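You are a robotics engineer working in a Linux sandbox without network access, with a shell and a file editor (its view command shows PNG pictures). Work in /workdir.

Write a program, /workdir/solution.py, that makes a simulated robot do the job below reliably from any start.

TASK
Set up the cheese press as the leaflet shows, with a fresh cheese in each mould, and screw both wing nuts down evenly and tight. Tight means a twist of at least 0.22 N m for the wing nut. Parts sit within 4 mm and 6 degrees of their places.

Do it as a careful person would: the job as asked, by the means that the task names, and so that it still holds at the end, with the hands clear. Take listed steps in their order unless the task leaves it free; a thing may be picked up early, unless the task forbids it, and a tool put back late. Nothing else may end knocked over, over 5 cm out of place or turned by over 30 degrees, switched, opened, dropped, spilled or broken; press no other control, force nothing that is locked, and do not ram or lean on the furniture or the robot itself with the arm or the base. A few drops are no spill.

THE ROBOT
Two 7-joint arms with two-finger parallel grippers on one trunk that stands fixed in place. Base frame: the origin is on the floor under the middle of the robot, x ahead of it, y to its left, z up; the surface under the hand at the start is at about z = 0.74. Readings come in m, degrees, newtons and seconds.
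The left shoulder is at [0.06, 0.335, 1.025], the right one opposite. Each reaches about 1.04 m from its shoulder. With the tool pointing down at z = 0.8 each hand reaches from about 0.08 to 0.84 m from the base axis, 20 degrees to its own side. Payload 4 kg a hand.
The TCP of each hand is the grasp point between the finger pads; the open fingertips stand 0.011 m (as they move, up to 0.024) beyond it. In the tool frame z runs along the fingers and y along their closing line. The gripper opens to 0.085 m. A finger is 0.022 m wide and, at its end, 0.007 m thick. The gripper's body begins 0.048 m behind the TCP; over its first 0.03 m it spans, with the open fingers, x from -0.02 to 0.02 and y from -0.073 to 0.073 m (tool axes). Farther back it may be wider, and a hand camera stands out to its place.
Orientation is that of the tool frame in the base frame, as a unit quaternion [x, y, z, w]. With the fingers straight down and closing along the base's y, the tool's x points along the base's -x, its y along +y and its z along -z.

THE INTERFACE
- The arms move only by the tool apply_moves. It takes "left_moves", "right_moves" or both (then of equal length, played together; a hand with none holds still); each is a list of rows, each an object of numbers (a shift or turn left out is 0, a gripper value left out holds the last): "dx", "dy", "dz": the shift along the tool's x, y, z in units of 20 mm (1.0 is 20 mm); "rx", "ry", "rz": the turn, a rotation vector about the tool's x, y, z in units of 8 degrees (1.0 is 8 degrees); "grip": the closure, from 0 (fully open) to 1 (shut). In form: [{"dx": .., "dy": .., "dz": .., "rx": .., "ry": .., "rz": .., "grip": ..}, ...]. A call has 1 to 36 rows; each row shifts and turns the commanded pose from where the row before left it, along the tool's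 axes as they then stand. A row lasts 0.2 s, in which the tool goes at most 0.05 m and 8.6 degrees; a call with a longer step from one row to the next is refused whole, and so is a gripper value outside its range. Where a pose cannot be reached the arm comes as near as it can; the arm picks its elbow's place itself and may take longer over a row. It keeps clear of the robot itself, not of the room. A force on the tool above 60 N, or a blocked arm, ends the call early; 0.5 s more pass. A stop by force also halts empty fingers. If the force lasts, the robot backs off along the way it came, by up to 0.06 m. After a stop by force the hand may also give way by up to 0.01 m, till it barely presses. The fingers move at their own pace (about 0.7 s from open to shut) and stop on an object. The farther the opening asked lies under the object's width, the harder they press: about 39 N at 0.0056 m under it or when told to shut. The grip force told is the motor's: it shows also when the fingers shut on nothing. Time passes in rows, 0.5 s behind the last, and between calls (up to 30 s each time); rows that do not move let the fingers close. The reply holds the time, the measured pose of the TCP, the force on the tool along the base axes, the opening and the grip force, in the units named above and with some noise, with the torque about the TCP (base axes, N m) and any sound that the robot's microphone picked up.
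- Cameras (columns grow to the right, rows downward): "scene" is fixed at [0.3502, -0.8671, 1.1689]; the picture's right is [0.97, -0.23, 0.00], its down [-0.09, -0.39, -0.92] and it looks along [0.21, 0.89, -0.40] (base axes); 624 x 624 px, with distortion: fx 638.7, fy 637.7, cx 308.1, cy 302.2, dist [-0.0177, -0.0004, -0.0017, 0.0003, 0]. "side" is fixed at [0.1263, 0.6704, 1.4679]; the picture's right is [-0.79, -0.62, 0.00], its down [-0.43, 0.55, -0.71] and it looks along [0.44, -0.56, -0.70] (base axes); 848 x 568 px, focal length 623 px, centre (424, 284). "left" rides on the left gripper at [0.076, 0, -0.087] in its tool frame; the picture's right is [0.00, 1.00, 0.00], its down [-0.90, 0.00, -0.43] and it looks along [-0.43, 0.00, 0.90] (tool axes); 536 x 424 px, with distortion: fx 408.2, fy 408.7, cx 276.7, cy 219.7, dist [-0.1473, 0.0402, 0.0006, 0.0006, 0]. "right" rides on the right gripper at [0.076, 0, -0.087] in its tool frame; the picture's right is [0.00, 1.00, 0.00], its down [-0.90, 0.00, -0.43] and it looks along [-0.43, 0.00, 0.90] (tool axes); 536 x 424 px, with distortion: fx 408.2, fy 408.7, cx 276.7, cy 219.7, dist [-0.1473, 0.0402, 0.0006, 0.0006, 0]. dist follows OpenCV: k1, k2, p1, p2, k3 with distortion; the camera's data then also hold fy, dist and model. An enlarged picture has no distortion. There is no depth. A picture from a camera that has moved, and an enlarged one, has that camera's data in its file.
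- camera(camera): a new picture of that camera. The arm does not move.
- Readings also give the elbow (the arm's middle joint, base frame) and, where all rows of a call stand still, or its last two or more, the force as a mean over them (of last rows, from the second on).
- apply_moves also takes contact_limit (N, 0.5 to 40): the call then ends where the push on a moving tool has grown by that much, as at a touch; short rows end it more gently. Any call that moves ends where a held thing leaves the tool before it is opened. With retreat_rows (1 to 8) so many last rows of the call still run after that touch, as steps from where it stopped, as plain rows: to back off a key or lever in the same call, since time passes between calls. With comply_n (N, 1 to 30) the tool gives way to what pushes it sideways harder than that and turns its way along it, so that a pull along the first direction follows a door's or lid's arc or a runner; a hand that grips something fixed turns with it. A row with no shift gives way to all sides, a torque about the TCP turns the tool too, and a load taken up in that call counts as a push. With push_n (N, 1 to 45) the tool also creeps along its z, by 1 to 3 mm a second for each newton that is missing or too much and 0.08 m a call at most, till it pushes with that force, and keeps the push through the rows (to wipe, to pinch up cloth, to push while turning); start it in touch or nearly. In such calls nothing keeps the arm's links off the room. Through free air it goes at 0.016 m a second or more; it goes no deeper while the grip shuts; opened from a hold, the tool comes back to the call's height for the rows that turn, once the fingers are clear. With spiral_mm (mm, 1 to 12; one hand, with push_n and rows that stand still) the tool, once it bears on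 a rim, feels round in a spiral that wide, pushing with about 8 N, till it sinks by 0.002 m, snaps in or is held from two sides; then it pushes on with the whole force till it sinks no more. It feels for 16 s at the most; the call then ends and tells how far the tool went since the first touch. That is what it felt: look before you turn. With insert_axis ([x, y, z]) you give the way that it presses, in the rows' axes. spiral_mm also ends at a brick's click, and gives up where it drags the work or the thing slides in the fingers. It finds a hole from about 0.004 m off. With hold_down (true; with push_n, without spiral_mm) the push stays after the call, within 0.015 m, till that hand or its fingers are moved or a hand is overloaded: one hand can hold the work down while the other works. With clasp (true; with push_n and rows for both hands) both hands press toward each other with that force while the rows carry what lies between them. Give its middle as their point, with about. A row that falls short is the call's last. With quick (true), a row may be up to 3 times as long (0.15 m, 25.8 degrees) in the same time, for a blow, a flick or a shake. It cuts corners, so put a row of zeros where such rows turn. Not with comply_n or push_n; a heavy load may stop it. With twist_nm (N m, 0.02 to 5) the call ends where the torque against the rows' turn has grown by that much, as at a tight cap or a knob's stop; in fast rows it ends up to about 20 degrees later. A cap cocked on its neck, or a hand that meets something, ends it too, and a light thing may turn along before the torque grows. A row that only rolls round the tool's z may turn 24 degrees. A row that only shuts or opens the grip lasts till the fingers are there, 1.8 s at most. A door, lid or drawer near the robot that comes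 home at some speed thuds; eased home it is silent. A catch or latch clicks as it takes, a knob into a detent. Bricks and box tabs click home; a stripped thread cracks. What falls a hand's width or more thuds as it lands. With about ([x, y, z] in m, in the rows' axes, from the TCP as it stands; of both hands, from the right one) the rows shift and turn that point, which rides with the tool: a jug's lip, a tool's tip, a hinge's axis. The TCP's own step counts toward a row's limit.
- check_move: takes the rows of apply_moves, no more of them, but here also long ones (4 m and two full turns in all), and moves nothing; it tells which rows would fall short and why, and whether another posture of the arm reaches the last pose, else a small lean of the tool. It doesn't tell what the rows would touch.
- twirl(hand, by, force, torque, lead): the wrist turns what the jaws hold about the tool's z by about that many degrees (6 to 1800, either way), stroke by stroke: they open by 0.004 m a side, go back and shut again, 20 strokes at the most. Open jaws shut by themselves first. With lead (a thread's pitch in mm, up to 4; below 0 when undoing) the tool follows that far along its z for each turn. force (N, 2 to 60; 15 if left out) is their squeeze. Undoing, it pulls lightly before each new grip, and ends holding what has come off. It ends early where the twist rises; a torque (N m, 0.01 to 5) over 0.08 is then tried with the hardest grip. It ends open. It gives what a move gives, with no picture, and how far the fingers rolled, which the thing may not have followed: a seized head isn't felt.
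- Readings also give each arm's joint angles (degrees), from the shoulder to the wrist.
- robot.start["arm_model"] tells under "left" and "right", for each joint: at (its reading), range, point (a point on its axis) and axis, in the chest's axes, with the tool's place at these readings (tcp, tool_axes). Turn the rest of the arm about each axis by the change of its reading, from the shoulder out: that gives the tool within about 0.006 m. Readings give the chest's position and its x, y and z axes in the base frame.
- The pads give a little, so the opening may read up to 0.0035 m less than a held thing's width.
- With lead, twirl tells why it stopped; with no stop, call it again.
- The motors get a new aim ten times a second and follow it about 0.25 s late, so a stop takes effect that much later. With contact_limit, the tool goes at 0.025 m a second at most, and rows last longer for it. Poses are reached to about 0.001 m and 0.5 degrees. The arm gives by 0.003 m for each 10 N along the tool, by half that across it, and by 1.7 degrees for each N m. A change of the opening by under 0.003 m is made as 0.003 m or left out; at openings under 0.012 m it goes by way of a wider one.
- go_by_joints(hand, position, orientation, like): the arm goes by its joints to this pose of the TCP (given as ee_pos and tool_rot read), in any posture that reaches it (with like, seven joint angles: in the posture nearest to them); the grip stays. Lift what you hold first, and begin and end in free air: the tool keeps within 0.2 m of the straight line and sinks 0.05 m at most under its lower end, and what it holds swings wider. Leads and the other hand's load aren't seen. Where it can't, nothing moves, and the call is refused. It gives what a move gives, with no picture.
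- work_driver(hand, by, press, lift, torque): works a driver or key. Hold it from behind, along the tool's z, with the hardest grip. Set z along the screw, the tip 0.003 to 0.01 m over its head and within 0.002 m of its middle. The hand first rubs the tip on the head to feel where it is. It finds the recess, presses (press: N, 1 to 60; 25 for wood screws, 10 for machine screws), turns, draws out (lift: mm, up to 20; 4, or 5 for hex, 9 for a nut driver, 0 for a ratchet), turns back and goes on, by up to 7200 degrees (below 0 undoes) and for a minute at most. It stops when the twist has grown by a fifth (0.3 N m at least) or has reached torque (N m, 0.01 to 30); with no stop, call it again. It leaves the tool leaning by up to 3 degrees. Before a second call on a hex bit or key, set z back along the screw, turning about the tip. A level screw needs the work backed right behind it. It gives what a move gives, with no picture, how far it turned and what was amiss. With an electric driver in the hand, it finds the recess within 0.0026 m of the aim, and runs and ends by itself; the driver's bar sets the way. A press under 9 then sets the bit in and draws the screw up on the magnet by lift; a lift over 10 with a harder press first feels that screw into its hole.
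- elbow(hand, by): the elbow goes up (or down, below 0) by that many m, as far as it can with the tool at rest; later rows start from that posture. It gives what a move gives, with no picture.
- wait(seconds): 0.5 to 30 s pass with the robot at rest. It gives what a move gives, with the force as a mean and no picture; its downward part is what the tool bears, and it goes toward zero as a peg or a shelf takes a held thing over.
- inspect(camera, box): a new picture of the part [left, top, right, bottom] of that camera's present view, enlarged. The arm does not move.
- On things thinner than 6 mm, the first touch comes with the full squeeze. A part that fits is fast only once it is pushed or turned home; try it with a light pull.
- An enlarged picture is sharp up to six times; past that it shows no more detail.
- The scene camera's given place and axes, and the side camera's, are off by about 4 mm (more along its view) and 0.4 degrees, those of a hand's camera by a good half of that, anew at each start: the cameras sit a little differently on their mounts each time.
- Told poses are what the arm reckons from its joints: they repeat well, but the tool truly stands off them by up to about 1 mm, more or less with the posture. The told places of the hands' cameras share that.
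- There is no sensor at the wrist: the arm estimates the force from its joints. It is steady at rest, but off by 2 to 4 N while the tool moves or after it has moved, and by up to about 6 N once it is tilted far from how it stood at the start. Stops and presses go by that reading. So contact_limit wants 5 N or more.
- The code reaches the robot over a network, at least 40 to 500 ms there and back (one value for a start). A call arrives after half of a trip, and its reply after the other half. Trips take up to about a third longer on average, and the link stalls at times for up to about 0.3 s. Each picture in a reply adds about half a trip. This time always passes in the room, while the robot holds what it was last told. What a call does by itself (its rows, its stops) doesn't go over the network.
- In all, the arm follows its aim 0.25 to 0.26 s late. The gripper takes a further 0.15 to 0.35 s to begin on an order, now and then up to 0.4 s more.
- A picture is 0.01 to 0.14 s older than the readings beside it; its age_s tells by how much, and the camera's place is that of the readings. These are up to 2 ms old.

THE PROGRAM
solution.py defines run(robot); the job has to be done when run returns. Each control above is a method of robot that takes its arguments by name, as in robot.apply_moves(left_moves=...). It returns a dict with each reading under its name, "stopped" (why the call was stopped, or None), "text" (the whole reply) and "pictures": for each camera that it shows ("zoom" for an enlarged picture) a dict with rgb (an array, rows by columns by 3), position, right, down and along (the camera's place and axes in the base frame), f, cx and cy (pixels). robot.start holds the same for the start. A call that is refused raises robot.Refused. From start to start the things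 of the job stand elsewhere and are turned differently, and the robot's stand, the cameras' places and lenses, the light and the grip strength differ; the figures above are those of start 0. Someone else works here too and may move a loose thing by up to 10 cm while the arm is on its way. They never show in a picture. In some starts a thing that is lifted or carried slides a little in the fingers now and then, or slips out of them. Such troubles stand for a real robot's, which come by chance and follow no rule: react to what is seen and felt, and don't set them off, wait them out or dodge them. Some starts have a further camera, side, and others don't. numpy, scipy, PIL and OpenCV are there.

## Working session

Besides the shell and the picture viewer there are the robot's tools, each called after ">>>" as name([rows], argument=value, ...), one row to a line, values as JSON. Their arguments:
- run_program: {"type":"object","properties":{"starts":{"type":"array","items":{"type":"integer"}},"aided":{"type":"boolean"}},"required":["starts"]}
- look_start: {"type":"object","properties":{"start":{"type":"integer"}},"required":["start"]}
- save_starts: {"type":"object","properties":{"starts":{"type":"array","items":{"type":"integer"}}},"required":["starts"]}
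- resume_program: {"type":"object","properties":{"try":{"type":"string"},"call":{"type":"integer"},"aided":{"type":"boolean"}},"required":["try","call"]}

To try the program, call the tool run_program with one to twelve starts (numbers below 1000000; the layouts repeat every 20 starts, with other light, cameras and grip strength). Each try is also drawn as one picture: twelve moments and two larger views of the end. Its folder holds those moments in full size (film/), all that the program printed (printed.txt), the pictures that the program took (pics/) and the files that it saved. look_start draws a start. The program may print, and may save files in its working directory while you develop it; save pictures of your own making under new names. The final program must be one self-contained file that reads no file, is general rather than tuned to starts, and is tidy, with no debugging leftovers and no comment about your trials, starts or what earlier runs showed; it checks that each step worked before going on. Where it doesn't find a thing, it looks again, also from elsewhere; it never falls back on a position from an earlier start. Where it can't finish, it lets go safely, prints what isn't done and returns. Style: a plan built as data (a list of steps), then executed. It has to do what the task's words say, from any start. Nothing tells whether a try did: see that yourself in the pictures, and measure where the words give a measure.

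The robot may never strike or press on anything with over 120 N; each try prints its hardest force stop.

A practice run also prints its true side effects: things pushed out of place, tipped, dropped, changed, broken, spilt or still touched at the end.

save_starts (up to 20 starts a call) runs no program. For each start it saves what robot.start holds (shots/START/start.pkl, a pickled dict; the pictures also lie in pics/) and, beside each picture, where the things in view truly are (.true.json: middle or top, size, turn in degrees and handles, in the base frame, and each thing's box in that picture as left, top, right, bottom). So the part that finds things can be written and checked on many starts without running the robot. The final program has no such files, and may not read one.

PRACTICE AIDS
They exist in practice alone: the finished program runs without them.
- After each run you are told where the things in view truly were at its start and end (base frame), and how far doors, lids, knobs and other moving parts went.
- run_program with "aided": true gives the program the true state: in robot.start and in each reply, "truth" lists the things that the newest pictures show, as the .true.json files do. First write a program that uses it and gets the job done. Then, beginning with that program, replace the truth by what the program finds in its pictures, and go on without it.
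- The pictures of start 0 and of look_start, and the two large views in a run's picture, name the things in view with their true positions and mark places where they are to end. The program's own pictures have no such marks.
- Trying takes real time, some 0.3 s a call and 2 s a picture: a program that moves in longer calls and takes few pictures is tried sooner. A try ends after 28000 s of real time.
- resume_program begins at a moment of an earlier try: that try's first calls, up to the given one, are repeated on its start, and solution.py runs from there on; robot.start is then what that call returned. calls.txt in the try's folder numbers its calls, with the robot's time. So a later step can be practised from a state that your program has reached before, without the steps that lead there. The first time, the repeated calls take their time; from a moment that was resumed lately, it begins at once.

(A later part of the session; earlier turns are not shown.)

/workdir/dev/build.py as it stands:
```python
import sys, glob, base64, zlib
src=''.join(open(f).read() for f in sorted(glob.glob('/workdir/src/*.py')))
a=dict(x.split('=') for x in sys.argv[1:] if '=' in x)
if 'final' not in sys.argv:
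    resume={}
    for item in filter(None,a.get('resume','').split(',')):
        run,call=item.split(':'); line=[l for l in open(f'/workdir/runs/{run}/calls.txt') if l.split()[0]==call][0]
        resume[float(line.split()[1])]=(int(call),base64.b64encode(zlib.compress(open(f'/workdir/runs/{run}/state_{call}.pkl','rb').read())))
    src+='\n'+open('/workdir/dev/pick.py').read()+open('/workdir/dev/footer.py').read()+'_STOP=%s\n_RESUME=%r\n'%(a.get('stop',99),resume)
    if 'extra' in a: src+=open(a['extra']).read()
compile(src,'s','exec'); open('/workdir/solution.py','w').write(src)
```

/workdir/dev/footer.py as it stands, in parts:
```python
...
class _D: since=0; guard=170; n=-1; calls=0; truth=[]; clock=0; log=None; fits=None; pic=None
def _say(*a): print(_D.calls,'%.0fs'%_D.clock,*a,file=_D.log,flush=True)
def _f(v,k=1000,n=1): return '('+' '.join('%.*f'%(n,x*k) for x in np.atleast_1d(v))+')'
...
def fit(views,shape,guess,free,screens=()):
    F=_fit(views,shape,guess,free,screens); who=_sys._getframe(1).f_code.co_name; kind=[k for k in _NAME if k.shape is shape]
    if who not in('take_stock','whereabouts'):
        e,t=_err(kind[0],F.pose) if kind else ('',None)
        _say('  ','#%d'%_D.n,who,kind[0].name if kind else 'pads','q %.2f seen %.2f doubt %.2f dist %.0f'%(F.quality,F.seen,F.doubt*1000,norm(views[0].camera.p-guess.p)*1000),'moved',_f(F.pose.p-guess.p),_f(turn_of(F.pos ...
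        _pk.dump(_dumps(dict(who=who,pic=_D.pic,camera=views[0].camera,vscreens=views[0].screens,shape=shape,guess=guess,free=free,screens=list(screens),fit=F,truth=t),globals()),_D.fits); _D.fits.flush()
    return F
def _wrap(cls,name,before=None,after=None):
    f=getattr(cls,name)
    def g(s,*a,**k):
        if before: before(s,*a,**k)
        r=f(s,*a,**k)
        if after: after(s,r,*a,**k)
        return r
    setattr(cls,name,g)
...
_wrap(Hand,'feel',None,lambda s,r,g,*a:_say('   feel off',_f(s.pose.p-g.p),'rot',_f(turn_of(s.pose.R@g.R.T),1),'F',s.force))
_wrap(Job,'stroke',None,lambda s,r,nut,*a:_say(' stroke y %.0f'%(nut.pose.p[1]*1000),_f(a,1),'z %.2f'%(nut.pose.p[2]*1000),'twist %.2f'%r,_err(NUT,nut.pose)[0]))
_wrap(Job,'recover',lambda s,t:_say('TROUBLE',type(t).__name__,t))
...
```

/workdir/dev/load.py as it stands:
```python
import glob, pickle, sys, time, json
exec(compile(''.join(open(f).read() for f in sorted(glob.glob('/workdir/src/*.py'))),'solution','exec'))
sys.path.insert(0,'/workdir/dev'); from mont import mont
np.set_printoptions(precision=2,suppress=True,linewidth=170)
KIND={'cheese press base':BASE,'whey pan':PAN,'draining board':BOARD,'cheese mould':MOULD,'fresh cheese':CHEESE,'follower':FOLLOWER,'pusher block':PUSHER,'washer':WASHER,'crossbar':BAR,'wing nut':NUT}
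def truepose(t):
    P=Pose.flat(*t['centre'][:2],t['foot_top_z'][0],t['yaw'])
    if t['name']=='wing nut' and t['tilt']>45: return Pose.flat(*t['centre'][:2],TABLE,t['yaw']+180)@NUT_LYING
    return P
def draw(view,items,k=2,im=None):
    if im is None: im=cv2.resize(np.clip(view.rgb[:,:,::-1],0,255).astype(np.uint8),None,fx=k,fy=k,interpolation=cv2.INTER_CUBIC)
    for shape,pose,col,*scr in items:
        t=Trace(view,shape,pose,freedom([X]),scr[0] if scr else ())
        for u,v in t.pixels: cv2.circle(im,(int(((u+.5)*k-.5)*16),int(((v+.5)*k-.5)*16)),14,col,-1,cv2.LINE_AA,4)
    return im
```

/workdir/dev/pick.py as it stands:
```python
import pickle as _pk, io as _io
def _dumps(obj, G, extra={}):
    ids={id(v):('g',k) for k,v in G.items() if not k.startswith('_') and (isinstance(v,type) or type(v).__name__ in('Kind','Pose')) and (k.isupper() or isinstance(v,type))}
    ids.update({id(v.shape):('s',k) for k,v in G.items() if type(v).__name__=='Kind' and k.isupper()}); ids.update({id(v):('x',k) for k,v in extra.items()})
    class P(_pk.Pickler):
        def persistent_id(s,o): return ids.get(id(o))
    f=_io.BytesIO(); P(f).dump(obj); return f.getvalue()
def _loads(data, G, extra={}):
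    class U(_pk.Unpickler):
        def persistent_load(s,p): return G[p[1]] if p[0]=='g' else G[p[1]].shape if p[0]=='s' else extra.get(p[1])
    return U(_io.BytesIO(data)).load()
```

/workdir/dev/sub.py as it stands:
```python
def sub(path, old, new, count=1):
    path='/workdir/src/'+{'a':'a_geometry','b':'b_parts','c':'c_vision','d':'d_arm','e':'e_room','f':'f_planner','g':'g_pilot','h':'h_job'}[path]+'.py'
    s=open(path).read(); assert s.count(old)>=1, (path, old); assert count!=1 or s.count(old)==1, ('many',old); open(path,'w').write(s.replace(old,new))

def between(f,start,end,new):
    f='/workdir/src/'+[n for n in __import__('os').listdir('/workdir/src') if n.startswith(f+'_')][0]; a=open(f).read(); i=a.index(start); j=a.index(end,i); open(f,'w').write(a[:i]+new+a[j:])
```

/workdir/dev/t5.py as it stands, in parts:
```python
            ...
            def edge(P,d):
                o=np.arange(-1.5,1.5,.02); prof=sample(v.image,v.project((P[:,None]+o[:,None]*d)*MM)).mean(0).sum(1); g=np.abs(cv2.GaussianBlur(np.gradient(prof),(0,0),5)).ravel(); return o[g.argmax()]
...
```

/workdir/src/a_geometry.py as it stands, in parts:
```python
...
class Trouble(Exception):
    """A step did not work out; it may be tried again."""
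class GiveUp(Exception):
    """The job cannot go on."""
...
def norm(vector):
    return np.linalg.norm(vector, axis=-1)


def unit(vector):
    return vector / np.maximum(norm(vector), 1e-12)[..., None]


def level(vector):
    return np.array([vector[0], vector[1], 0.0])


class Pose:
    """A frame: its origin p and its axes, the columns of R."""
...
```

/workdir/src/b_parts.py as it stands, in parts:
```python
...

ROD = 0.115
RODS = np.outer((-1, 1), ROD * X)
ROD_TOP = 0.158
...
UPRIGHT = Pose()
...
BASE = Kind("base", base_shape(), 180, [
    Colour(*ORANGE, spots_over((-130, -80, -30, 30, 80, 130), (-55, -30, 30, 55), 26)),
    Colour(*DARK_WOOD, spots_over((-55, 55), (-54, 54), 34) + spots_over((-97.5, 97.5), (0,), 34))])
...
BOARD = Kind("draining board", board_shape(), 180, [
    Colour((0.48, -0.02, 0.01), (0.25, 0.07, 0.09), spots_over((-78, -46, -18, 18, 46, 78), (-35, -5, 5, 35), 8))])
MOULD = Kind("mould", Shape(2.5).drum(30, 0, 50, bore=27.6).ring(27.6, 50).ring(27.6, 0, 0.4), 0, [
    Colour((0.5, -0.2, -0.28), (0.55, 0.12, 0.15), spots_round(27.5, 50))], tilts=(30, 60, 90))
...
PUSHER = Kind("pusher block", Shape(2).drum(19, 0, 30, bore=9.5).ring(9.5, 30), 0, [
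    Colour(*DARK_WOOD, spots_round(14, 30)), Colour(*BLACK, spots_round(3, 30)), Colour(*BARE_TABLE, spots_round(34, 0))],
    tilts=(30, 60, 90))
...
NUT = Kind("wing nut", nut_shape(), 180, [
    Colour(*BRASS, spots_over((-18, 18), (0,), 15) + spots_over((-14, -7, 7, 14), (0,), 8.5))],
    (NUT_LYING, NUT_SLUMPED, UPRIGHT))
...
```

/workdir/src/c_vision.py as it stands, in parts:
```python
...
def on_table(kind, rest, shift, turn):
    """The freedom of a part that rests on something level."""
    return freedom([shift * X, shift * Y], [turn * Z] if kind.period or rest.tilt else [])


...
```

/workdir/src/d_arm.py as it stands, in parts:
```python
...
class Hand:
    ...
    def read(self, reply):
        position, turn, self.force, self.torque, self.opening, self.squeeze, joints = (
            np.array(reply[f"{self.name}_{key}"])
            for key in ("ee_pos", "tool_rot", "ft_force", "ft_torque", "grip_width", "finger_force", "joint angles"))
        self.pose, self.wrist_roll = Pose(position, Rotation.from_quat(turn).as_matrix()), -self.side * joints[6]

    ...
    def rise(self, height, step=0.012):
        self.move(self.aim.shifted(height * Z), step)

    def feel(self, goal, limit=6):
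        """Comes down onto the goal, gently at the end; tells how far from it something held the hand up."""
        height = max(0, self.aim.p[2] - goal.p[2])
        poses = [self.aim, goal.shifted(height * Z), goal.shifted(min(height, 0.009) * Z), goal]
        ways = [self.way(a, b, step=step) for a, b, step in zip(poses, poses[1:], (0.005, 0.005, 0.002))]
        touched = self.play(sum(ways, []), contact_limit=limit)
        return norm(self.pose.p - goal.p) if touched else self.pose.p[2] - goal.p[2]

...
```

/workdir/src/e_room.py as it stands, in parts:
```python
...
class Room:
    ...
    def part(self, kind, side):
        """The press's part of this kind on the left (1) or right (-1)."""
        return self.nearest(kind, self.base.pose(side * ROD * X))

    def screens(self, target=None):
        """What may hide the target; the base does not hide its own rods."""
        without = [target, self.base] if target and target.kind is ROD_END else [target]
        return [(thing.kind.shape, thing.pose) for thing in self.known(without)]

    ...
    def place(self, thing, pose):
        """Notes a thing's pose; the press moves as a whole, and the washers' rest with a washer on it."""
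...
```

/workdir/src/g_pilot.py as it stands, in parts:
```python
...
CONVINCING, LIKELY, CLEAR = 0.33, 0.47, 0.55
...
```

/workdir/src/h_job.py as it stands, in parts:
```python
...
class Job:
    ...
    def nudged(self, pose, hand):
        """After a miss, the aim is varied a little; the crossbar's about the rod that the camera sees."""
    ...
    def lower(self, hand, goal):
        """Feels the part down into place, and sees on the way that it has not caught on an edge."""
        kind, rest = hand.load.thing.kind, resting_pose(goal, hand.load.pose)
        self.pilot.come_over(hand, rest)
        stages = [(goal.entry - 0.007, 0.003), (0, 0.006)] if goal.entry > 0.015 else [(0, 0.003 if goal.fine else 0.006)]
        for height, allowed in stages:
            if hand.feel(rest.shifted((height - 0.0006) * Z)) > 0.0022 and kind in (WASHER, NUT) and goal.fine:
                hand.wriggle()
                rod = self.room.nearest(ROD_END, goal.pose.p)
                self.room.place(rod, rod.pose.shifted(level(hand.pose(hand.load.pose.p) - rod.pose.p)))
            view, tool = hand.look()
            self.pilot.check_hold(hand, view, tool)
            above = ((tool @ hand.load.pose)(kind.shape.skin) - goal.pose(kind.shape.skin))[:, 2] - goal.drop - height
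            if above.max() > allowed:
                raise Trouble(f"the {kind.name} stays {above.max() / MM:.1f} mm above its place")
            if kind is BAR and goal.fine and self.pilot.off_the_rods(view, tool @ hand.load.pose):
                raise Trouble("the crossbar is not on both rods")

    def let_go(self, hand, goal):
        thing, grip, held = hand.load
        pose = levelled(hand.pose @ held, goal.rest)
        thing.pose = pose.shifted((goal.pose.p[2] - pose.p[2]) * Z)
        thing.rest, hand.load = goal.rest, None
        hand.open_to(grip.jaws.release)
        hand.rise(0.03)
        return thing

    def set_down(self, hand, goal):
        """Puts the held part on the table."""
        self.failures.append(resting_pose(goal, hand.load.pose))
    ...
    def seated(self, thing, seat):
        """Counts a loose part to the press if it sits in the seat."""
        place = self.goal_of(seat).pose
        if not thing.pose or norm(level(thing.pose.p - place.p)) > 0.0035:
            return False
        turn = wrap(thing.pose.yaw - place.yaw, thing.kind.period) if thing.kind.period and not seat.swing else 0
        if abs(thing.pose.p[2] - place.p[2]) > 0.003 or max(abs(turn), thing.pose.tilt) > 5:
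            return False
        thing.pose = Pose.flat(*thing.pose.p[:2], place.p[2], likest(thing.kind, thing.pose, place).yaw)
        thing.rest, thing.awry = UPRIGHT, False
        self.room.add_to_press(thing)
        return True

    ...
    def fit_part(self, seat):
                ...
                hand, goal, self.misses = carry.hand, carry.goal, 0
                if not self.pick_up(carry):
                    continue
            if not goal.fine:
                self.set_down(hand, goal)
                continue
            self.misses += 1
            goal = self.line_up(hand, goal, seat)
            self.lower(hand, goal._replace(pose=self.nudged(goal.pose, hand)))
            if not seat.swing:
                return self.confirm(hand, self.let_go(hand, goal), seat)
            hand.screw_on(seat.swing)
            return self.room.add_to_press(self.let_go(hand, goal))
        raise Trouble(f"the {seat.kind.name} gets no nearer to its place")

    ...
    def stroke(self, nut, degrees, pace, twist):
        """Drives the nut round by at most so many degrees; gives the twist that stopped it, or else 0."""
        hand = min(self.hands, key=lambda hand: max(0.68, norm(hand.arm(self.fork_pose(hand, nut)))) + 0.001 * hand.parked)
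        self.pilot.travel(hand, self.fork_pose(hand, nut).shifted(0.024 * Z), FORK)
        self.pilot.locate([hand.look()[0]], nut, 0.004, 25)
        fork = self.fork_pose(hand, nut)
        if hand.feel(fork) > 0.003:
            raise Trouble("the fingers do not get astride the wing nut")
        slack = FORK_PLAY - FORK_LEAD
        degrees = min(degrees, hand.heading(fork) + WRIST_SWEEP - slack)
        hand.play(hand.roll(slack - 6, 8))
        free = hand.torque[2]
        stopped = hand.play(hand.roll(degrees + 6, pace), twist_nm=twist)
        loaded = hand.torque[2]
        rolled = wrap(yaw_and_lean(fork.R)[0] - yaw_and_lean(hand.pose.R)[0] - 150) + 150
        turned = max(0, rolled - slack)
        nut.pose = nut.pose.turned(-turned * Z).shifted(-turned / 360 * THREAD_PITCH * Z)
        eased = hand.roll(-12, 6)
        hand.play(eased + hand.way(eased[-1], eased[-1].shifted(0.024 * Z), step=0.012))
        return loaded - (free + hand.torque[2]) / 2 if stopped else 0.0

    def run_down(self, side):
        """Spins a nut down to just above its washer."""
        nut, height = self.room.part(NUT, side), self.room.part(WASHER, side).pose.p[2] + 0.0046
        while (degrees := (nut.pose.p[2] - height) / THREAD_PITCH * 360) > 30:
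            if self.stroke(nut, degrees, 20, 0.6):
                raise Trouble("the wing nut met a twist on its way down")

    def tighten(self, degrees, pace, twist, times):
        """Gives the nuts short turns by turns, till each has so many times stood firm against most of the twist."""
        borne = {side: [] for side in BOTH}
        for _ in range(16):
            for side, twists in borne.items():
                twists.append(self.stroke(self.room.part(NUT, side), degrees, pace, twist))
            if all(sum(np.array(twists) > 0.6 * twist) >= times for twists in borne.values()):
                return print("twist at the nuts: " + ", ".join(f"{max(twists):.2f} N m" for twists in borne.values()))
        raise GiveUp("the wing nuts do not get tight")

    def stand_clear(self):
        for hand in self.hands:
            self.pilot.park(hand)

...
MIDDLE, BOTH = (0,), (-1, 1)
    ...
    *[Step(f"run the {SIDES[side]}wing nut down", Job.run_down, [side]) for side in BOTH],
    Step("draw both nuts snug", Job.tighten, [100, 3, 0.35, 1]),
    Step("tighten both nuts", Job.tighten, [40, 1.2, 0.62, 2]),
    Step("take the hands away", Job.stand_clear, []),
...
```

```bash
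cd /workdir; cat dev/qt.py; for s in 19 9 0; do echo == $s; sed -n '/DONE 17/,$p' runs/034_start$s/log.txt | grep "stroke\|stop\|DONE" | cut -c1-150; done
```

```text
# true nut angle per stroke
exec(open('/workdir/dev/load.py').read()); exec(open('/workdir/dev/pick.py').read())
import re
for run in sys.argv[1:]:
    f=open(f'/workdir/runs/{run}/fits.pkl','rb'); T={}
    while True:
        try: d=_loads(pickle.load(f),globals())
        except EOFError: break
        T[d['pic'][0]]=d['truth']
    rows={}; n=None; last=None; tz=''
    for l in open(f'/workdir/runs/{run}/log.txt'):
        m=re.search(r'#(\d+) locate wing nut',l)
        if m: n=int(m[1]); tz=''
        m=re.search(r'stop stopped in row (\d+).*torque grew.*Tz (\S+)',l)
        if m: tz='r%s'%m[1]
        m=re.search(r'stroke y (\S+) \((\S+) (\S+) (\S+)\) z (\S+) twist (\S+)',l)
        if m and float(m[3])<10:
            side=min(rows,key=lambda y:abs(y-float(m[1])),default=999)
            if abs(side-float(m[1]))>50: side=float(m[1])
            rows.setdefault(side,[]).append((T[n]['yaw'],m[2][:-2],tz,m[6]))
    print(run)
    for y,r in rows.items():
        print('  ',y,' '.join('%s:%s%s/%s'%(b[1],'%+d'%(wrap(b[0]-a[0]-(60 if False else 0),180) if False else (b[0]-a[0]+20)%180-20 if False else -((a[0]-b[0]+20)%180-20)) if a else '',b[2],b[3]) for a,b in [(None,r[0])][:0]+[]) or ' '.join('[%s %s %s]%s'%(a[1],a[2],a[3],' %d°'%((a[0]-b[0]+20)%180-20) if b else '') for a,b in zip(r,r[1:]+[None])))
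== 19
434 994s DONE 17 run the left wing nut down cpu 77
440 1013s  stroke y -55 (100.0 3.0 0.3) z 888.33 twist 0.00 err(0.3 0.3 -0.2) dyaw -0.2 tilt 0.0/0
447 1037s  stroke y 175 (100.0 3.0 0.3) z 888.25 twist 0.00 err(-0.3 0.5 -0.2) dyaw -0.0 tilt 0.0/0
453 1056s  stroke y -54 (100.0 3.0 0.3) z 887.98 twist 0.00 err(0.6 1.0 0.5) dyaw 4.0 tilt 0.0/0
459 1074s  stroke y 175 (100.0 3.0 0.3) z 887.92 twist 0.00 err(0.0 0.2 -0.6) dyaw -0.2 tilt 0.0/0
465 1092s  stroke y -55 (100.0 3.0 0.3) z 887.72 twist 0.00 err(0.4 0.2 0.2) dyaw 0.8 tilt 0.0/0
471 1115s  stroke y 175 (100.0 3.0 0.3) z 887.58 twist 0.00 err(-0.1 0.5 0.1) dyaw -1.1 tilt 0.0/0
477 1134s  stroke y -54 (100.0 3.0 0.3) z 887.37 twist 0.00 err(0.6 0.9 -0.1) dyaw -1.1 tilt 0.0/0
482 1151s    stop stopped in row 24 (left hand): the torque grew by the amount asked F [0.4, -0.5, 1.3] Tz 0.18
483 1152s  stroke y 175 (100.0 3.0 0.3) z 887.36 twist 0.28 err(0.0 0.1 -0.1) dyaw -0.8 tilt 0.0/0
488 1166s    stop stopped in row 15 (left hand): the torque grew by the amount asked F [-0.6, -0.7, 1.2] Tz 0.2
489 1167s    stop stopped in row 2 (left hand): the held thing left the tool F [1.0, -1.3, 1.3] Tz -0.04
490 1168s  stroke y -55 (100.0 3.0 0.3) z 887.25 twist 0.26 err(0.5 0.1 -0.3) dyaw 6.4 tilt 0.0/0
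495 1186s    stop stopped in row 18 (left hand): the torque grew by the amount asked F [0.8, -1.2, 1.2] Tz 0.19
496 1187s    stop stopped in row 3 (left hand): the held thing left the tool F [0.7, -1.4, 2.9] Tz 0.0
497 1188s  stroke y 175 (100.0 3.0 0.3) z 887.21 twist 0.20 err(-0.3 0.5 -0.3) dyaw 2.6 tilt 0.0/0
497 1188s DONE 18 draw both nuts snug cpu 80
503 1207s    stop stopped in row 3 (left hand): the torque grew by the amount asked F [0.9, -2.0, 0.8] Tz 0.66
504 1209s    stop stopped in row 6 (left hand): the held thing left the tool F [2.1, -1.0, 0.3] Tz -0.14
505 1210s  stroke y -54 (40.0 1.2 0.6) z 887.12 twist 0.65 err(0.8 0.9 0.6) dyaw -4.6 tilt 0.0/0
510 1226s    stop stopped in row 22 (left hand): the torque grew by the amount asked F [1.0, -2.6, 1.8] Tz 0.27
511 1227s  stroke y 176 (40.0 1.2 0.6) z 887.15 twist 0.38 err(0.0 0.5 -0.3) dyaw 8.6 tilt 0.0/0
516 1238s    stop stopped in row 11 (left hand): the torque grew by the amount asked F [2.1, -3.4, 0.9] Tz 0.64
517 1240s    stop stopped in row 6 (left hand): the held thing left the tool F [0.9, -4.0, 1.3] Tz 0.04
518 1241s  stroke y -54 (40.0 1.2 0.6) z 887.11 twist 0.64 err(1.0 0.9 0.6) dyaw -3.7 tilt 0.0/0
523 1258s    stop stopped in row 36 (left hand): the torque grew by the amount asked F [-0.4, -3.2, 3.2] Tz 0.53
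524 1260s    stop stopped in row 5 (left hand): the held thing left the tool F [-0.2, -1.5, 1.8] Tz -0.1
525 1260s  stroke y 176 (40.0 1.2 0.6) z 887.04 twist 0.53 err(0.2 0.5 -0.5) dyaw -3.1 tilt 0.0/0
525 1260s DONE 19 tighten both nuts cpu 81
526 1264s DONE 20 take the hands away cpu 81
== 9
456 1081s DONE 17 run the left wing nut down cpu 85
462 1099s  stroke y -148 (100.0 3.0 0.3) z 888.25 twist 0.00 err(-0.3 1.0 -0.2) dyaw 0.6 tilt 0.0/0
468 1118s  stroke y 81 (100.0 3.0 0.3) z 888.26 twist 0.00 err(0.6 1.8 -0.2) dyaw 2.1 tilt 0.0/0
474 1135s  stroke y -148 (100.0 3.0 0.3) z 887.96 twist 0.00 err(0.4 1.0 -0.5) dyaw 4.7 tilt 0.0/0
480 1159s  stroke y 80 (100.0 3.0 0.3) z 887.91 twist 0.00 err(-0.1 1.3 0.4) dyaw 0.5 tilt 0.0/0
486 1181s  stroke y -148 (100.0 3.0 0.3) z 887.62 twist 0.00 err(-0.2 0.8 0.1) dyaw 0.8 tilt 0.0/0
492 1199s  stroke y 81 (100.0 3.0 0.3) z 887.62 twist 0.00 err(0.7 1.7 0.1) dyaw 7.5 tilt 0.0/0
498 1216s  stroke y -148 (100.0 3.0 0.3) z 887.36 twist 0.00 err(0.6 1.0 -0.1) dyaw -0.3 tilt 0.0/0
503 1236s    stop stopped in row 21 (right hand): the torque grew by the amount asked F [1.0, 0.1, -0.1] Tz 0.1
504 1238s  stroke y 81 (100.0 3.0 0.3) z 887.44 twist 0.26 err(-0.3 1.5 -0.1) dyaw 4.7 tilt 0.0/0
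509 1251s    stop stopped in row 12 (right hand): the torque grew by the amount asked F [1.5, 0.2, 0.2] Tz 0.07
510 1253s  stroke y -148 (100.0 3.0 0.3) z 887.26 twist 0.30 err(-0.1 1.2 -0.2) dyaw 5.8 tilt 0.0/0
515 1263s    stop stopped in row 6 (right hand): the torque grew by the amount asked F [-0.8, 1.0, 0.2] Tz -0.11
516 1265s  stroke y 80 (100.0 3.0 0.3) z 887.41 twist -0.01 err(0.4 1.4 -0.1) dyaw 2.0 tilt 0.0/0
516 1265s DONE 18 draw both nuts snug cpu 88
523 1285s  stroke y -148 (40.0 1.2 0.6) z 887.12 twist 0.00 err(-0.0 1.3 -0.4) dyaw 1.1 tilt 0.0/0
528 1296s    stop stopped in row 9 (right hand): the torque grew by the amount asked F [1.1, -0.4, 0.3] Tz 0.7
529 1298s  stroke y 81 (40.0 1.2 0.6) z 887.40 twist 0.81 err(0.3 1.6 -0.1) dyaw 1.4 tilt 0.0/0
534 1313s    stop stopped in row 28 (right hand): the torque grew by the amount asked F [0.2, -0.5, 0.0] Tz 0.61
535 1315s  stroke y -148 (40.0 1.2 0.6) z 887.04 twist 0.69 err(0.3 1.2 -0.5) dyaw 0.7 tilt 0.0/0
540 1328s    stop stopped in row 14 (right hand): the torque grew by the amount asked F [1.8, 2.1, 1.6] Tz 0.6
541 1330s    stop stopped in row 4 (right hand): the held thing left the tool F [0.6, 1.0, 0.1] Tz -0.09
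542 1331s  stroke y 81 (40.0 1.2 0.6) z 887.37 twist 0.62 err(0.6 1.6 -0.1) dyaw 0.6 tilt 0.0/0
547 1342s    stop stopped in row 11 (right hand): the torque grew by the amount asked F [0.8, -0.9, 0.9] Tz 0.62
548 1344s    stop stopped in row 6 (right hand): the held thing left the tool F [1.1, 0.3, 0.4] Tz -0.12
549 1345s  stroke y -148 (40.0 1.2 0.6) z 887.03 twist 0.58 err(0.8 1.0 -0.5) dyaw -2.0 tilt 0.0/0
554 1356s    stop stopped in row 13 (right hand): the torque grew by the amount asked F [1.2, -1.1, 0.1] Tz 0.49
555 1358s    stop stopped in row 3 (right hand): the held thing left the tool F [0.4, -0.1, -0.1] Tz 0.06
556 1359s  stroke y 81 (40.0 1.2 0.6) z 887.36 twist 0.53 err(0.6 1.5 -0.1) dyaw -1.3 tilt 0.0/0
556 1359s DONE 19 tighten both nuts cpu 89
557 1363s DONE 20 take the hands away cpu 89
== 0
462 1053s DONE 17 run the left wing nut down cpu 135
469 1076s  stroke y -86 (100.0 3.0 0.3) z 888.25 twist 0.00 err(0.7 0.1 -0.2) dyaw 0.6 tilt 0.0/0
476 1097s  stroke y 145 (100.0 3.0 0.3) z 888.25 twist 0.00 err(-0.7 0.7 -0.2) dyaw 2.5 tilt 0.0/0
483 1117s  stroke y -87 (100.0 3.0 0.3) z 887.95 twist 0.00 err(0.3 -1.0 0.4) dyaw 1.0 tilt 0.0/0
489 1138s    stop stopped in row 24 (left hand): the torque grew by the amount asked F [-0.7, 0.6, 1.8] Tz 0.12
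490 1140s  stroke y 145 (100.0 3.0 0.3) z 888.04 twist 0.10 err(-0.2 0.9 -0.5) dyaw 0.7 tilt 0.0/0
497 1162s  stroke y -86 (100.0 3.0 0.3) z 887.60 twist 0.00 err(0.8 0.4 0.1) dyaw 0.0 tilt 0.0/0
504 1184s  stroke y 145 (100.0 3.0 0.3) z 887.69 twist 0.00 err(-0.6 0.8 0.2) dyaw -0.2 tilt 0.0/0
510 1203s    stop stopped in row 23 (right hand): the torque grew by the amount asked F [-0.5, 1.8, 1.9] Tz 0.13
511 1204s    stop stopped in row 3 (right hand): the held thing left the tool F [-2.1, -0.1, -1.2] Tz -0.01
512 1205s  stroke y -87 (100.0 3.0 0.3) z 887.40 twist 0.19 err(0.3 -1.0 -0.1) dyaw 3.5 tilt 0.0/0
519 1229s  stroke y 145 (100.0 3.0 0.3) z 887.35 twist 0.00 err(-0.3 0.9 -0.2) dyaw -1.0 tilt 0.0/0
525 1245s    stop stopped in row 5 (right hand): the torque grew by the amount asked F [-2.0, 0.8, -0.4] Tz 0.19
526 1246s    stop stopped in row 3 (right hand): the held thing left the tool F [-1.2, 1.4, 0.2] Tz -0.08
527 1247s  stroke y -86 (100.0 3.0 0.3) z 887.39 twist 0.23 err(0.8 0.3 -0.1) dyaw 1.7 tilt 0.0/0
533 1265s    stop stopped in row 19 (left hand): the torque grew by the amount asked F [-0.9, -1.3, 0.9] Tz 0.24
534 1267s  stroke y 145 (100.0 3.0 0.3) z 887.19 twist 0.02 err(-0.9 0.8 -0.3) dyaw 1.9 tilt 0.0/0
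540 1280s    stop stopped in row 5 (right hand): the torque grew by the amount asked F [0.5, -1.0, -0.4] Tz 0.15
541 1282s    stop stopped in row 3 (right hand): the held thing left the tool F [-0.1, -0.2, -2.6] Tz -0.09
542 1282s  stroke y -86 (100.0 3.0 0.3) z 887.39 twist 0.28 err(0.7 0.2 -0.1) dyaw 8.8 tilt 0.0/0
548 1296s    stop stopped in row 5 (left hand): the torque grew by the amount asked F [-2.2, -0.7, 0.0] Tz 0.66
549 1297s    stop stopped in row 5 (left hand): the held thing left the tool F [-2.2, -1.3, 0.0] Tz 0.02
550 1298s  stroke y 145 (100.0 3.0 0.3) z 887.19 twist 0.43 err(-0.4 1.1 -0.3) dyaw -2.1 tilt 0.0/0
550 1298s DONE 18 draw both nuts snug cpu 139
556 1320s    stop stopped in row 36 (right hand): the torque grew by the amount asked F [-2.0, 0.8, 0.1] Tz 0.37
557 1322s    stop stopped in row 4 (right hand): the held thing left the tool F [-1.0, 0.1, -1.7] Tz -0.1
558 1322s  stroke y -86 (40.0 1.2 0.6) z 887.27 twist 0.47 err(0.6 0.4 -0.2) dyaw 6.0 tilt 0.0/0
564 1337s    stop stopped in row 10 (left hand): the torque grew by the amount asked F [-1.5, -0.7, 2.4] Tz 0.74
565 1338s    stop stopped in row 4 (left hand): the held thing left the tool F [-1.7, -0.4, 0.1] Tz 0.14
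566 1339s  stroke y 145 (40.0 1.2 0.6) z 887.18 twist 0.52 err(-0.7 0.9 -0.3) dyaw -2.4 tilt 0.0/0
572 1354s    stop stopped in row 12 (right hand): the torque grew by the amount asked F [-0.6, 1.4, -0.5] Tz 0.32
573 1356s    stop stopped in row 6 (right hand): the held thing left the tool F [-1.9, -0.2, -1.5] Tz -0.05
574 1356s  stroke y -86 (40.0 1.2 0.6) z 887.26 twist 0.38 err(1.7 -0.2 -0.2) dyaw -1.7 tilt 0.0/0
580 1370s    stop stopped in row 9 (left hand): the torque grew by the amount asked F [-1.9, -1.1, 0.4] Tz 0.77
581 1372s    stop stopped in row 5 (left hand): the held thing left the tool F [-1.6, 0.1, -0.1] Tz 0.0
582 1372s  stroke y 145 (40.0 1.2 0.6) z 887.18 twist 0.69 err(-0.6 0.9 -0.3) dyaw -1.8 tilt 0.0/0
582 1372s DONE 19 tighten both nuts cpu 140
583 1376s DONE 20 take the hands away cpu 141
```

```bash
cd /workdir; cp -r src src_034; python - <<'EOF'
exec(open('dev/sub.py').read())
sub('h','''        """Feels the part down into place, and sees on the way that it has not caught on an edge."""''',
'''        """Feels the part down into place, and sees on the way that it has not caught on an edge; gives the last view."""''')
sub('h','''                raise Trouble("the crossbar is not on both rods")
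''','''                raise Trouble("the crossbar is not on both rods")
        return view

    def centre(self, hand, view, side):
        """Shifts the held part within its play toward its place over the base, so that the plays do not add up."""
        base = self.room.base
        found = fit([view], BASE.shape, base.pose, on_table(BASE, UPRIGHT, 0.005, 2), self.room.screens(base))
        off = level(found.pose(side * STACK * X) - hand.pose(hand.load.pose.p))
        if found.quality > CONVINCING and 0.001 < norm(off) < 0.007:
            centred = Pose(hand.pose.p + unit(off) * min(norm(off), 0.002), hand.aim.R)
            hand.rise(0.002)
            hand.feel(centred)
''')
sub('h','''            self.lower(hand, goal._replace(pose=self.nudged(goal.pose, hand)))
''','''            view = self.lower(hand, goal._replace(pose=self.nudged(goal.pose, hand)))
            if seat.kind in (BOARD, MOULD, PUSHER):
                self.centre(hand, view, seat.side)
''')
sub('h','norm(level(thing.pose.p - place.p)) > 0.0035','norm(level(thing.pose.p - place.p)) > 0.0045')
sub('b','ROD = 0.115\n','STACK, ROD = 0.046, 0.115\n')
sub('h','''gives the twist that stopped it, or else 0."""''','''gives the twist that stopped it (or 0) and the turn."""''')
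sub('h','''        return loaded - (free + hand.torque[2]) / 2 if stopped else 0.0
''','''        return loaded - (free + hand.torque[2]) / 2 if stopped else 0.0, turned
''')
sub('h','''            if self.stroke(nut, degrees, 20, 0.6):
''','''            twist, _ = self.stroke(nut, degrees, 20, 0.6)
            if twist:
''')
between('h','    def tighten(','    def stand_clear','''    def tighten(self, degrees, pace, twist, give, times):
        """Drives the nuts by turns, till each has so many times borne most of the twist and given way only so far."""
        firm = {side: [] for side in BOTH}
        for _ in range(16):
            for side, twists in firm.items():
                borne, turned = self.stroke(self.room.part(NUT, side), degrees, pace, twist)
                if borne > 0.6 * twist and turned < give:
                    twists.append(borne)
            if all(len(twists) >= times for twists in firm.values()):
                return print("twist at the nuts: " + ", ".join(f"{max(twists):.2f} N m" for twists in firm.values()))
        raise GiveUp("the wing nuts do not get tight")

''')
sub('h','[100, 3, 0.35, 1]','[100, 3, 0.35, 180, 1]')
sub('h','[40, 1.2, 0.62, 2]','[40, 1.2, 0.62, 18, 2]')
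f=open('dev/footer.py').read()
f=f.replace("'twist %.2f'%r,","'twist %.2f turned %.0f'%r,")
f+='''_wrap(Job,'centre',lambda s,h,*a:setattr(_D,'p0',h.pose.p),lambda s,r,h,*a:_say(' centre',_f(h.pose.p-_D.p0)))
'''
open('dev/footer.py','w').write(f)
EOF
cat dev/sub.py; sed -n '/def tighten/,/def stand_clear/p' src/h_job.py; cat dev/chaos.py
```

```text
def sub(path, old, new, count=1):
    path='/workdir/src/'+{'a':'a_geometry','b':'b_parts','c':'c_vision','d':'d_arm','e':'e_room','f':'f_planner','g':'g_pilot','h':'h_job'}[path]+'.py'
    s=open(path).read(); assert s.count(old)>=1, (path, old); assert count!=1 or s.count(old)==1, ('many',old); open(path,'w').write(s.replace(old,new))

def between(f,start,end,new):
    f='/workdir/src/'+[n for n in __import__('os').listdir('/workdir/src') if n.startswith(f+'_')][0]; a=open(f).read(); i=a.index(start); j=a.index(end,i); open(f,'w').write(a[:i]+new+a[j:])
    def tighten(self, degrees, pace, twist, give, times):
        """Drives the nuts by turns, till each has so many times borne most of the twist and given way only so far."""
        firm = {side: [] for side in BOTH}
        for _ in range(16):
            for side, twists in firm.items():
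                borne, turned = self.stroke(self.room.part(NUT, side), degrees, pace, twist)
                if borne > 0.6 * twist and turned < give:
                    twists.append(borne)
            if all(len(twists) >= times for twists in firm.values()):
                return print("twist at the nuts: " + ", ".join(f"{max(twists):.2f} N m" for twists in firm.values()))
        raise GiveUp("the wing nuts do not get tight")

    def stand_clear(self):

# own deliberate drops, to practise the recovery
import random as _rnd
_P=0.4; _KINDS=None
class _C: rng=None; armed=False; n=0
def _go(s,hand,goal,opening=None):
    if _C.rng is None: _C.rng=_rnd.Random(int(hand.robot.start['left_ee_pos'][0]*1e4)+int(hand.robot.start['pictures']['left']['rgb'].sum())%1000)
    far=norm(level(goal.p-hand.aim.p))>.08
    if hand.load and far and (not _KINDS or hand.load.thing.kind in _KINDS) and getattr(hand.load.thing,'drops',0)<1 and _C.rng.random()<_P:
        hand.load.thing.drops=1; _C.armed=True
    try: _go0(s,hand,goal,opening)
    finally: _C.armed=False
_go0=Pilot.go; Pilot.go=_go
_send0=Hand.send
def _send(s,rows,**k):
    if _C.armed and len(rows)>5:
        _C.armed=False; n=len(rows); i=int(n*_C.rng.uniform(.1,1) if _C.rng.random()<.5 else n*_C.rng.uniform(.5,.9)); i=max(0,min(i-2,n-1))
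        rows=rows[:i+5]; rows[i]['grip']=float(1-min(FULL_OPENING,s.load.grip.jaws.width+.02)/FULL_OPENING); _say('DROP',s.load.thing.kind.name,'row',i,'of',n); _D.since-=25
        try: return _send0(s,rows,**k)
        finally: s.resync()
    return _send0(s,rows,**k)
Hand.send=_send
```

```bash
cd /workdir; python dev/build.py
```

```text
(no output)
```

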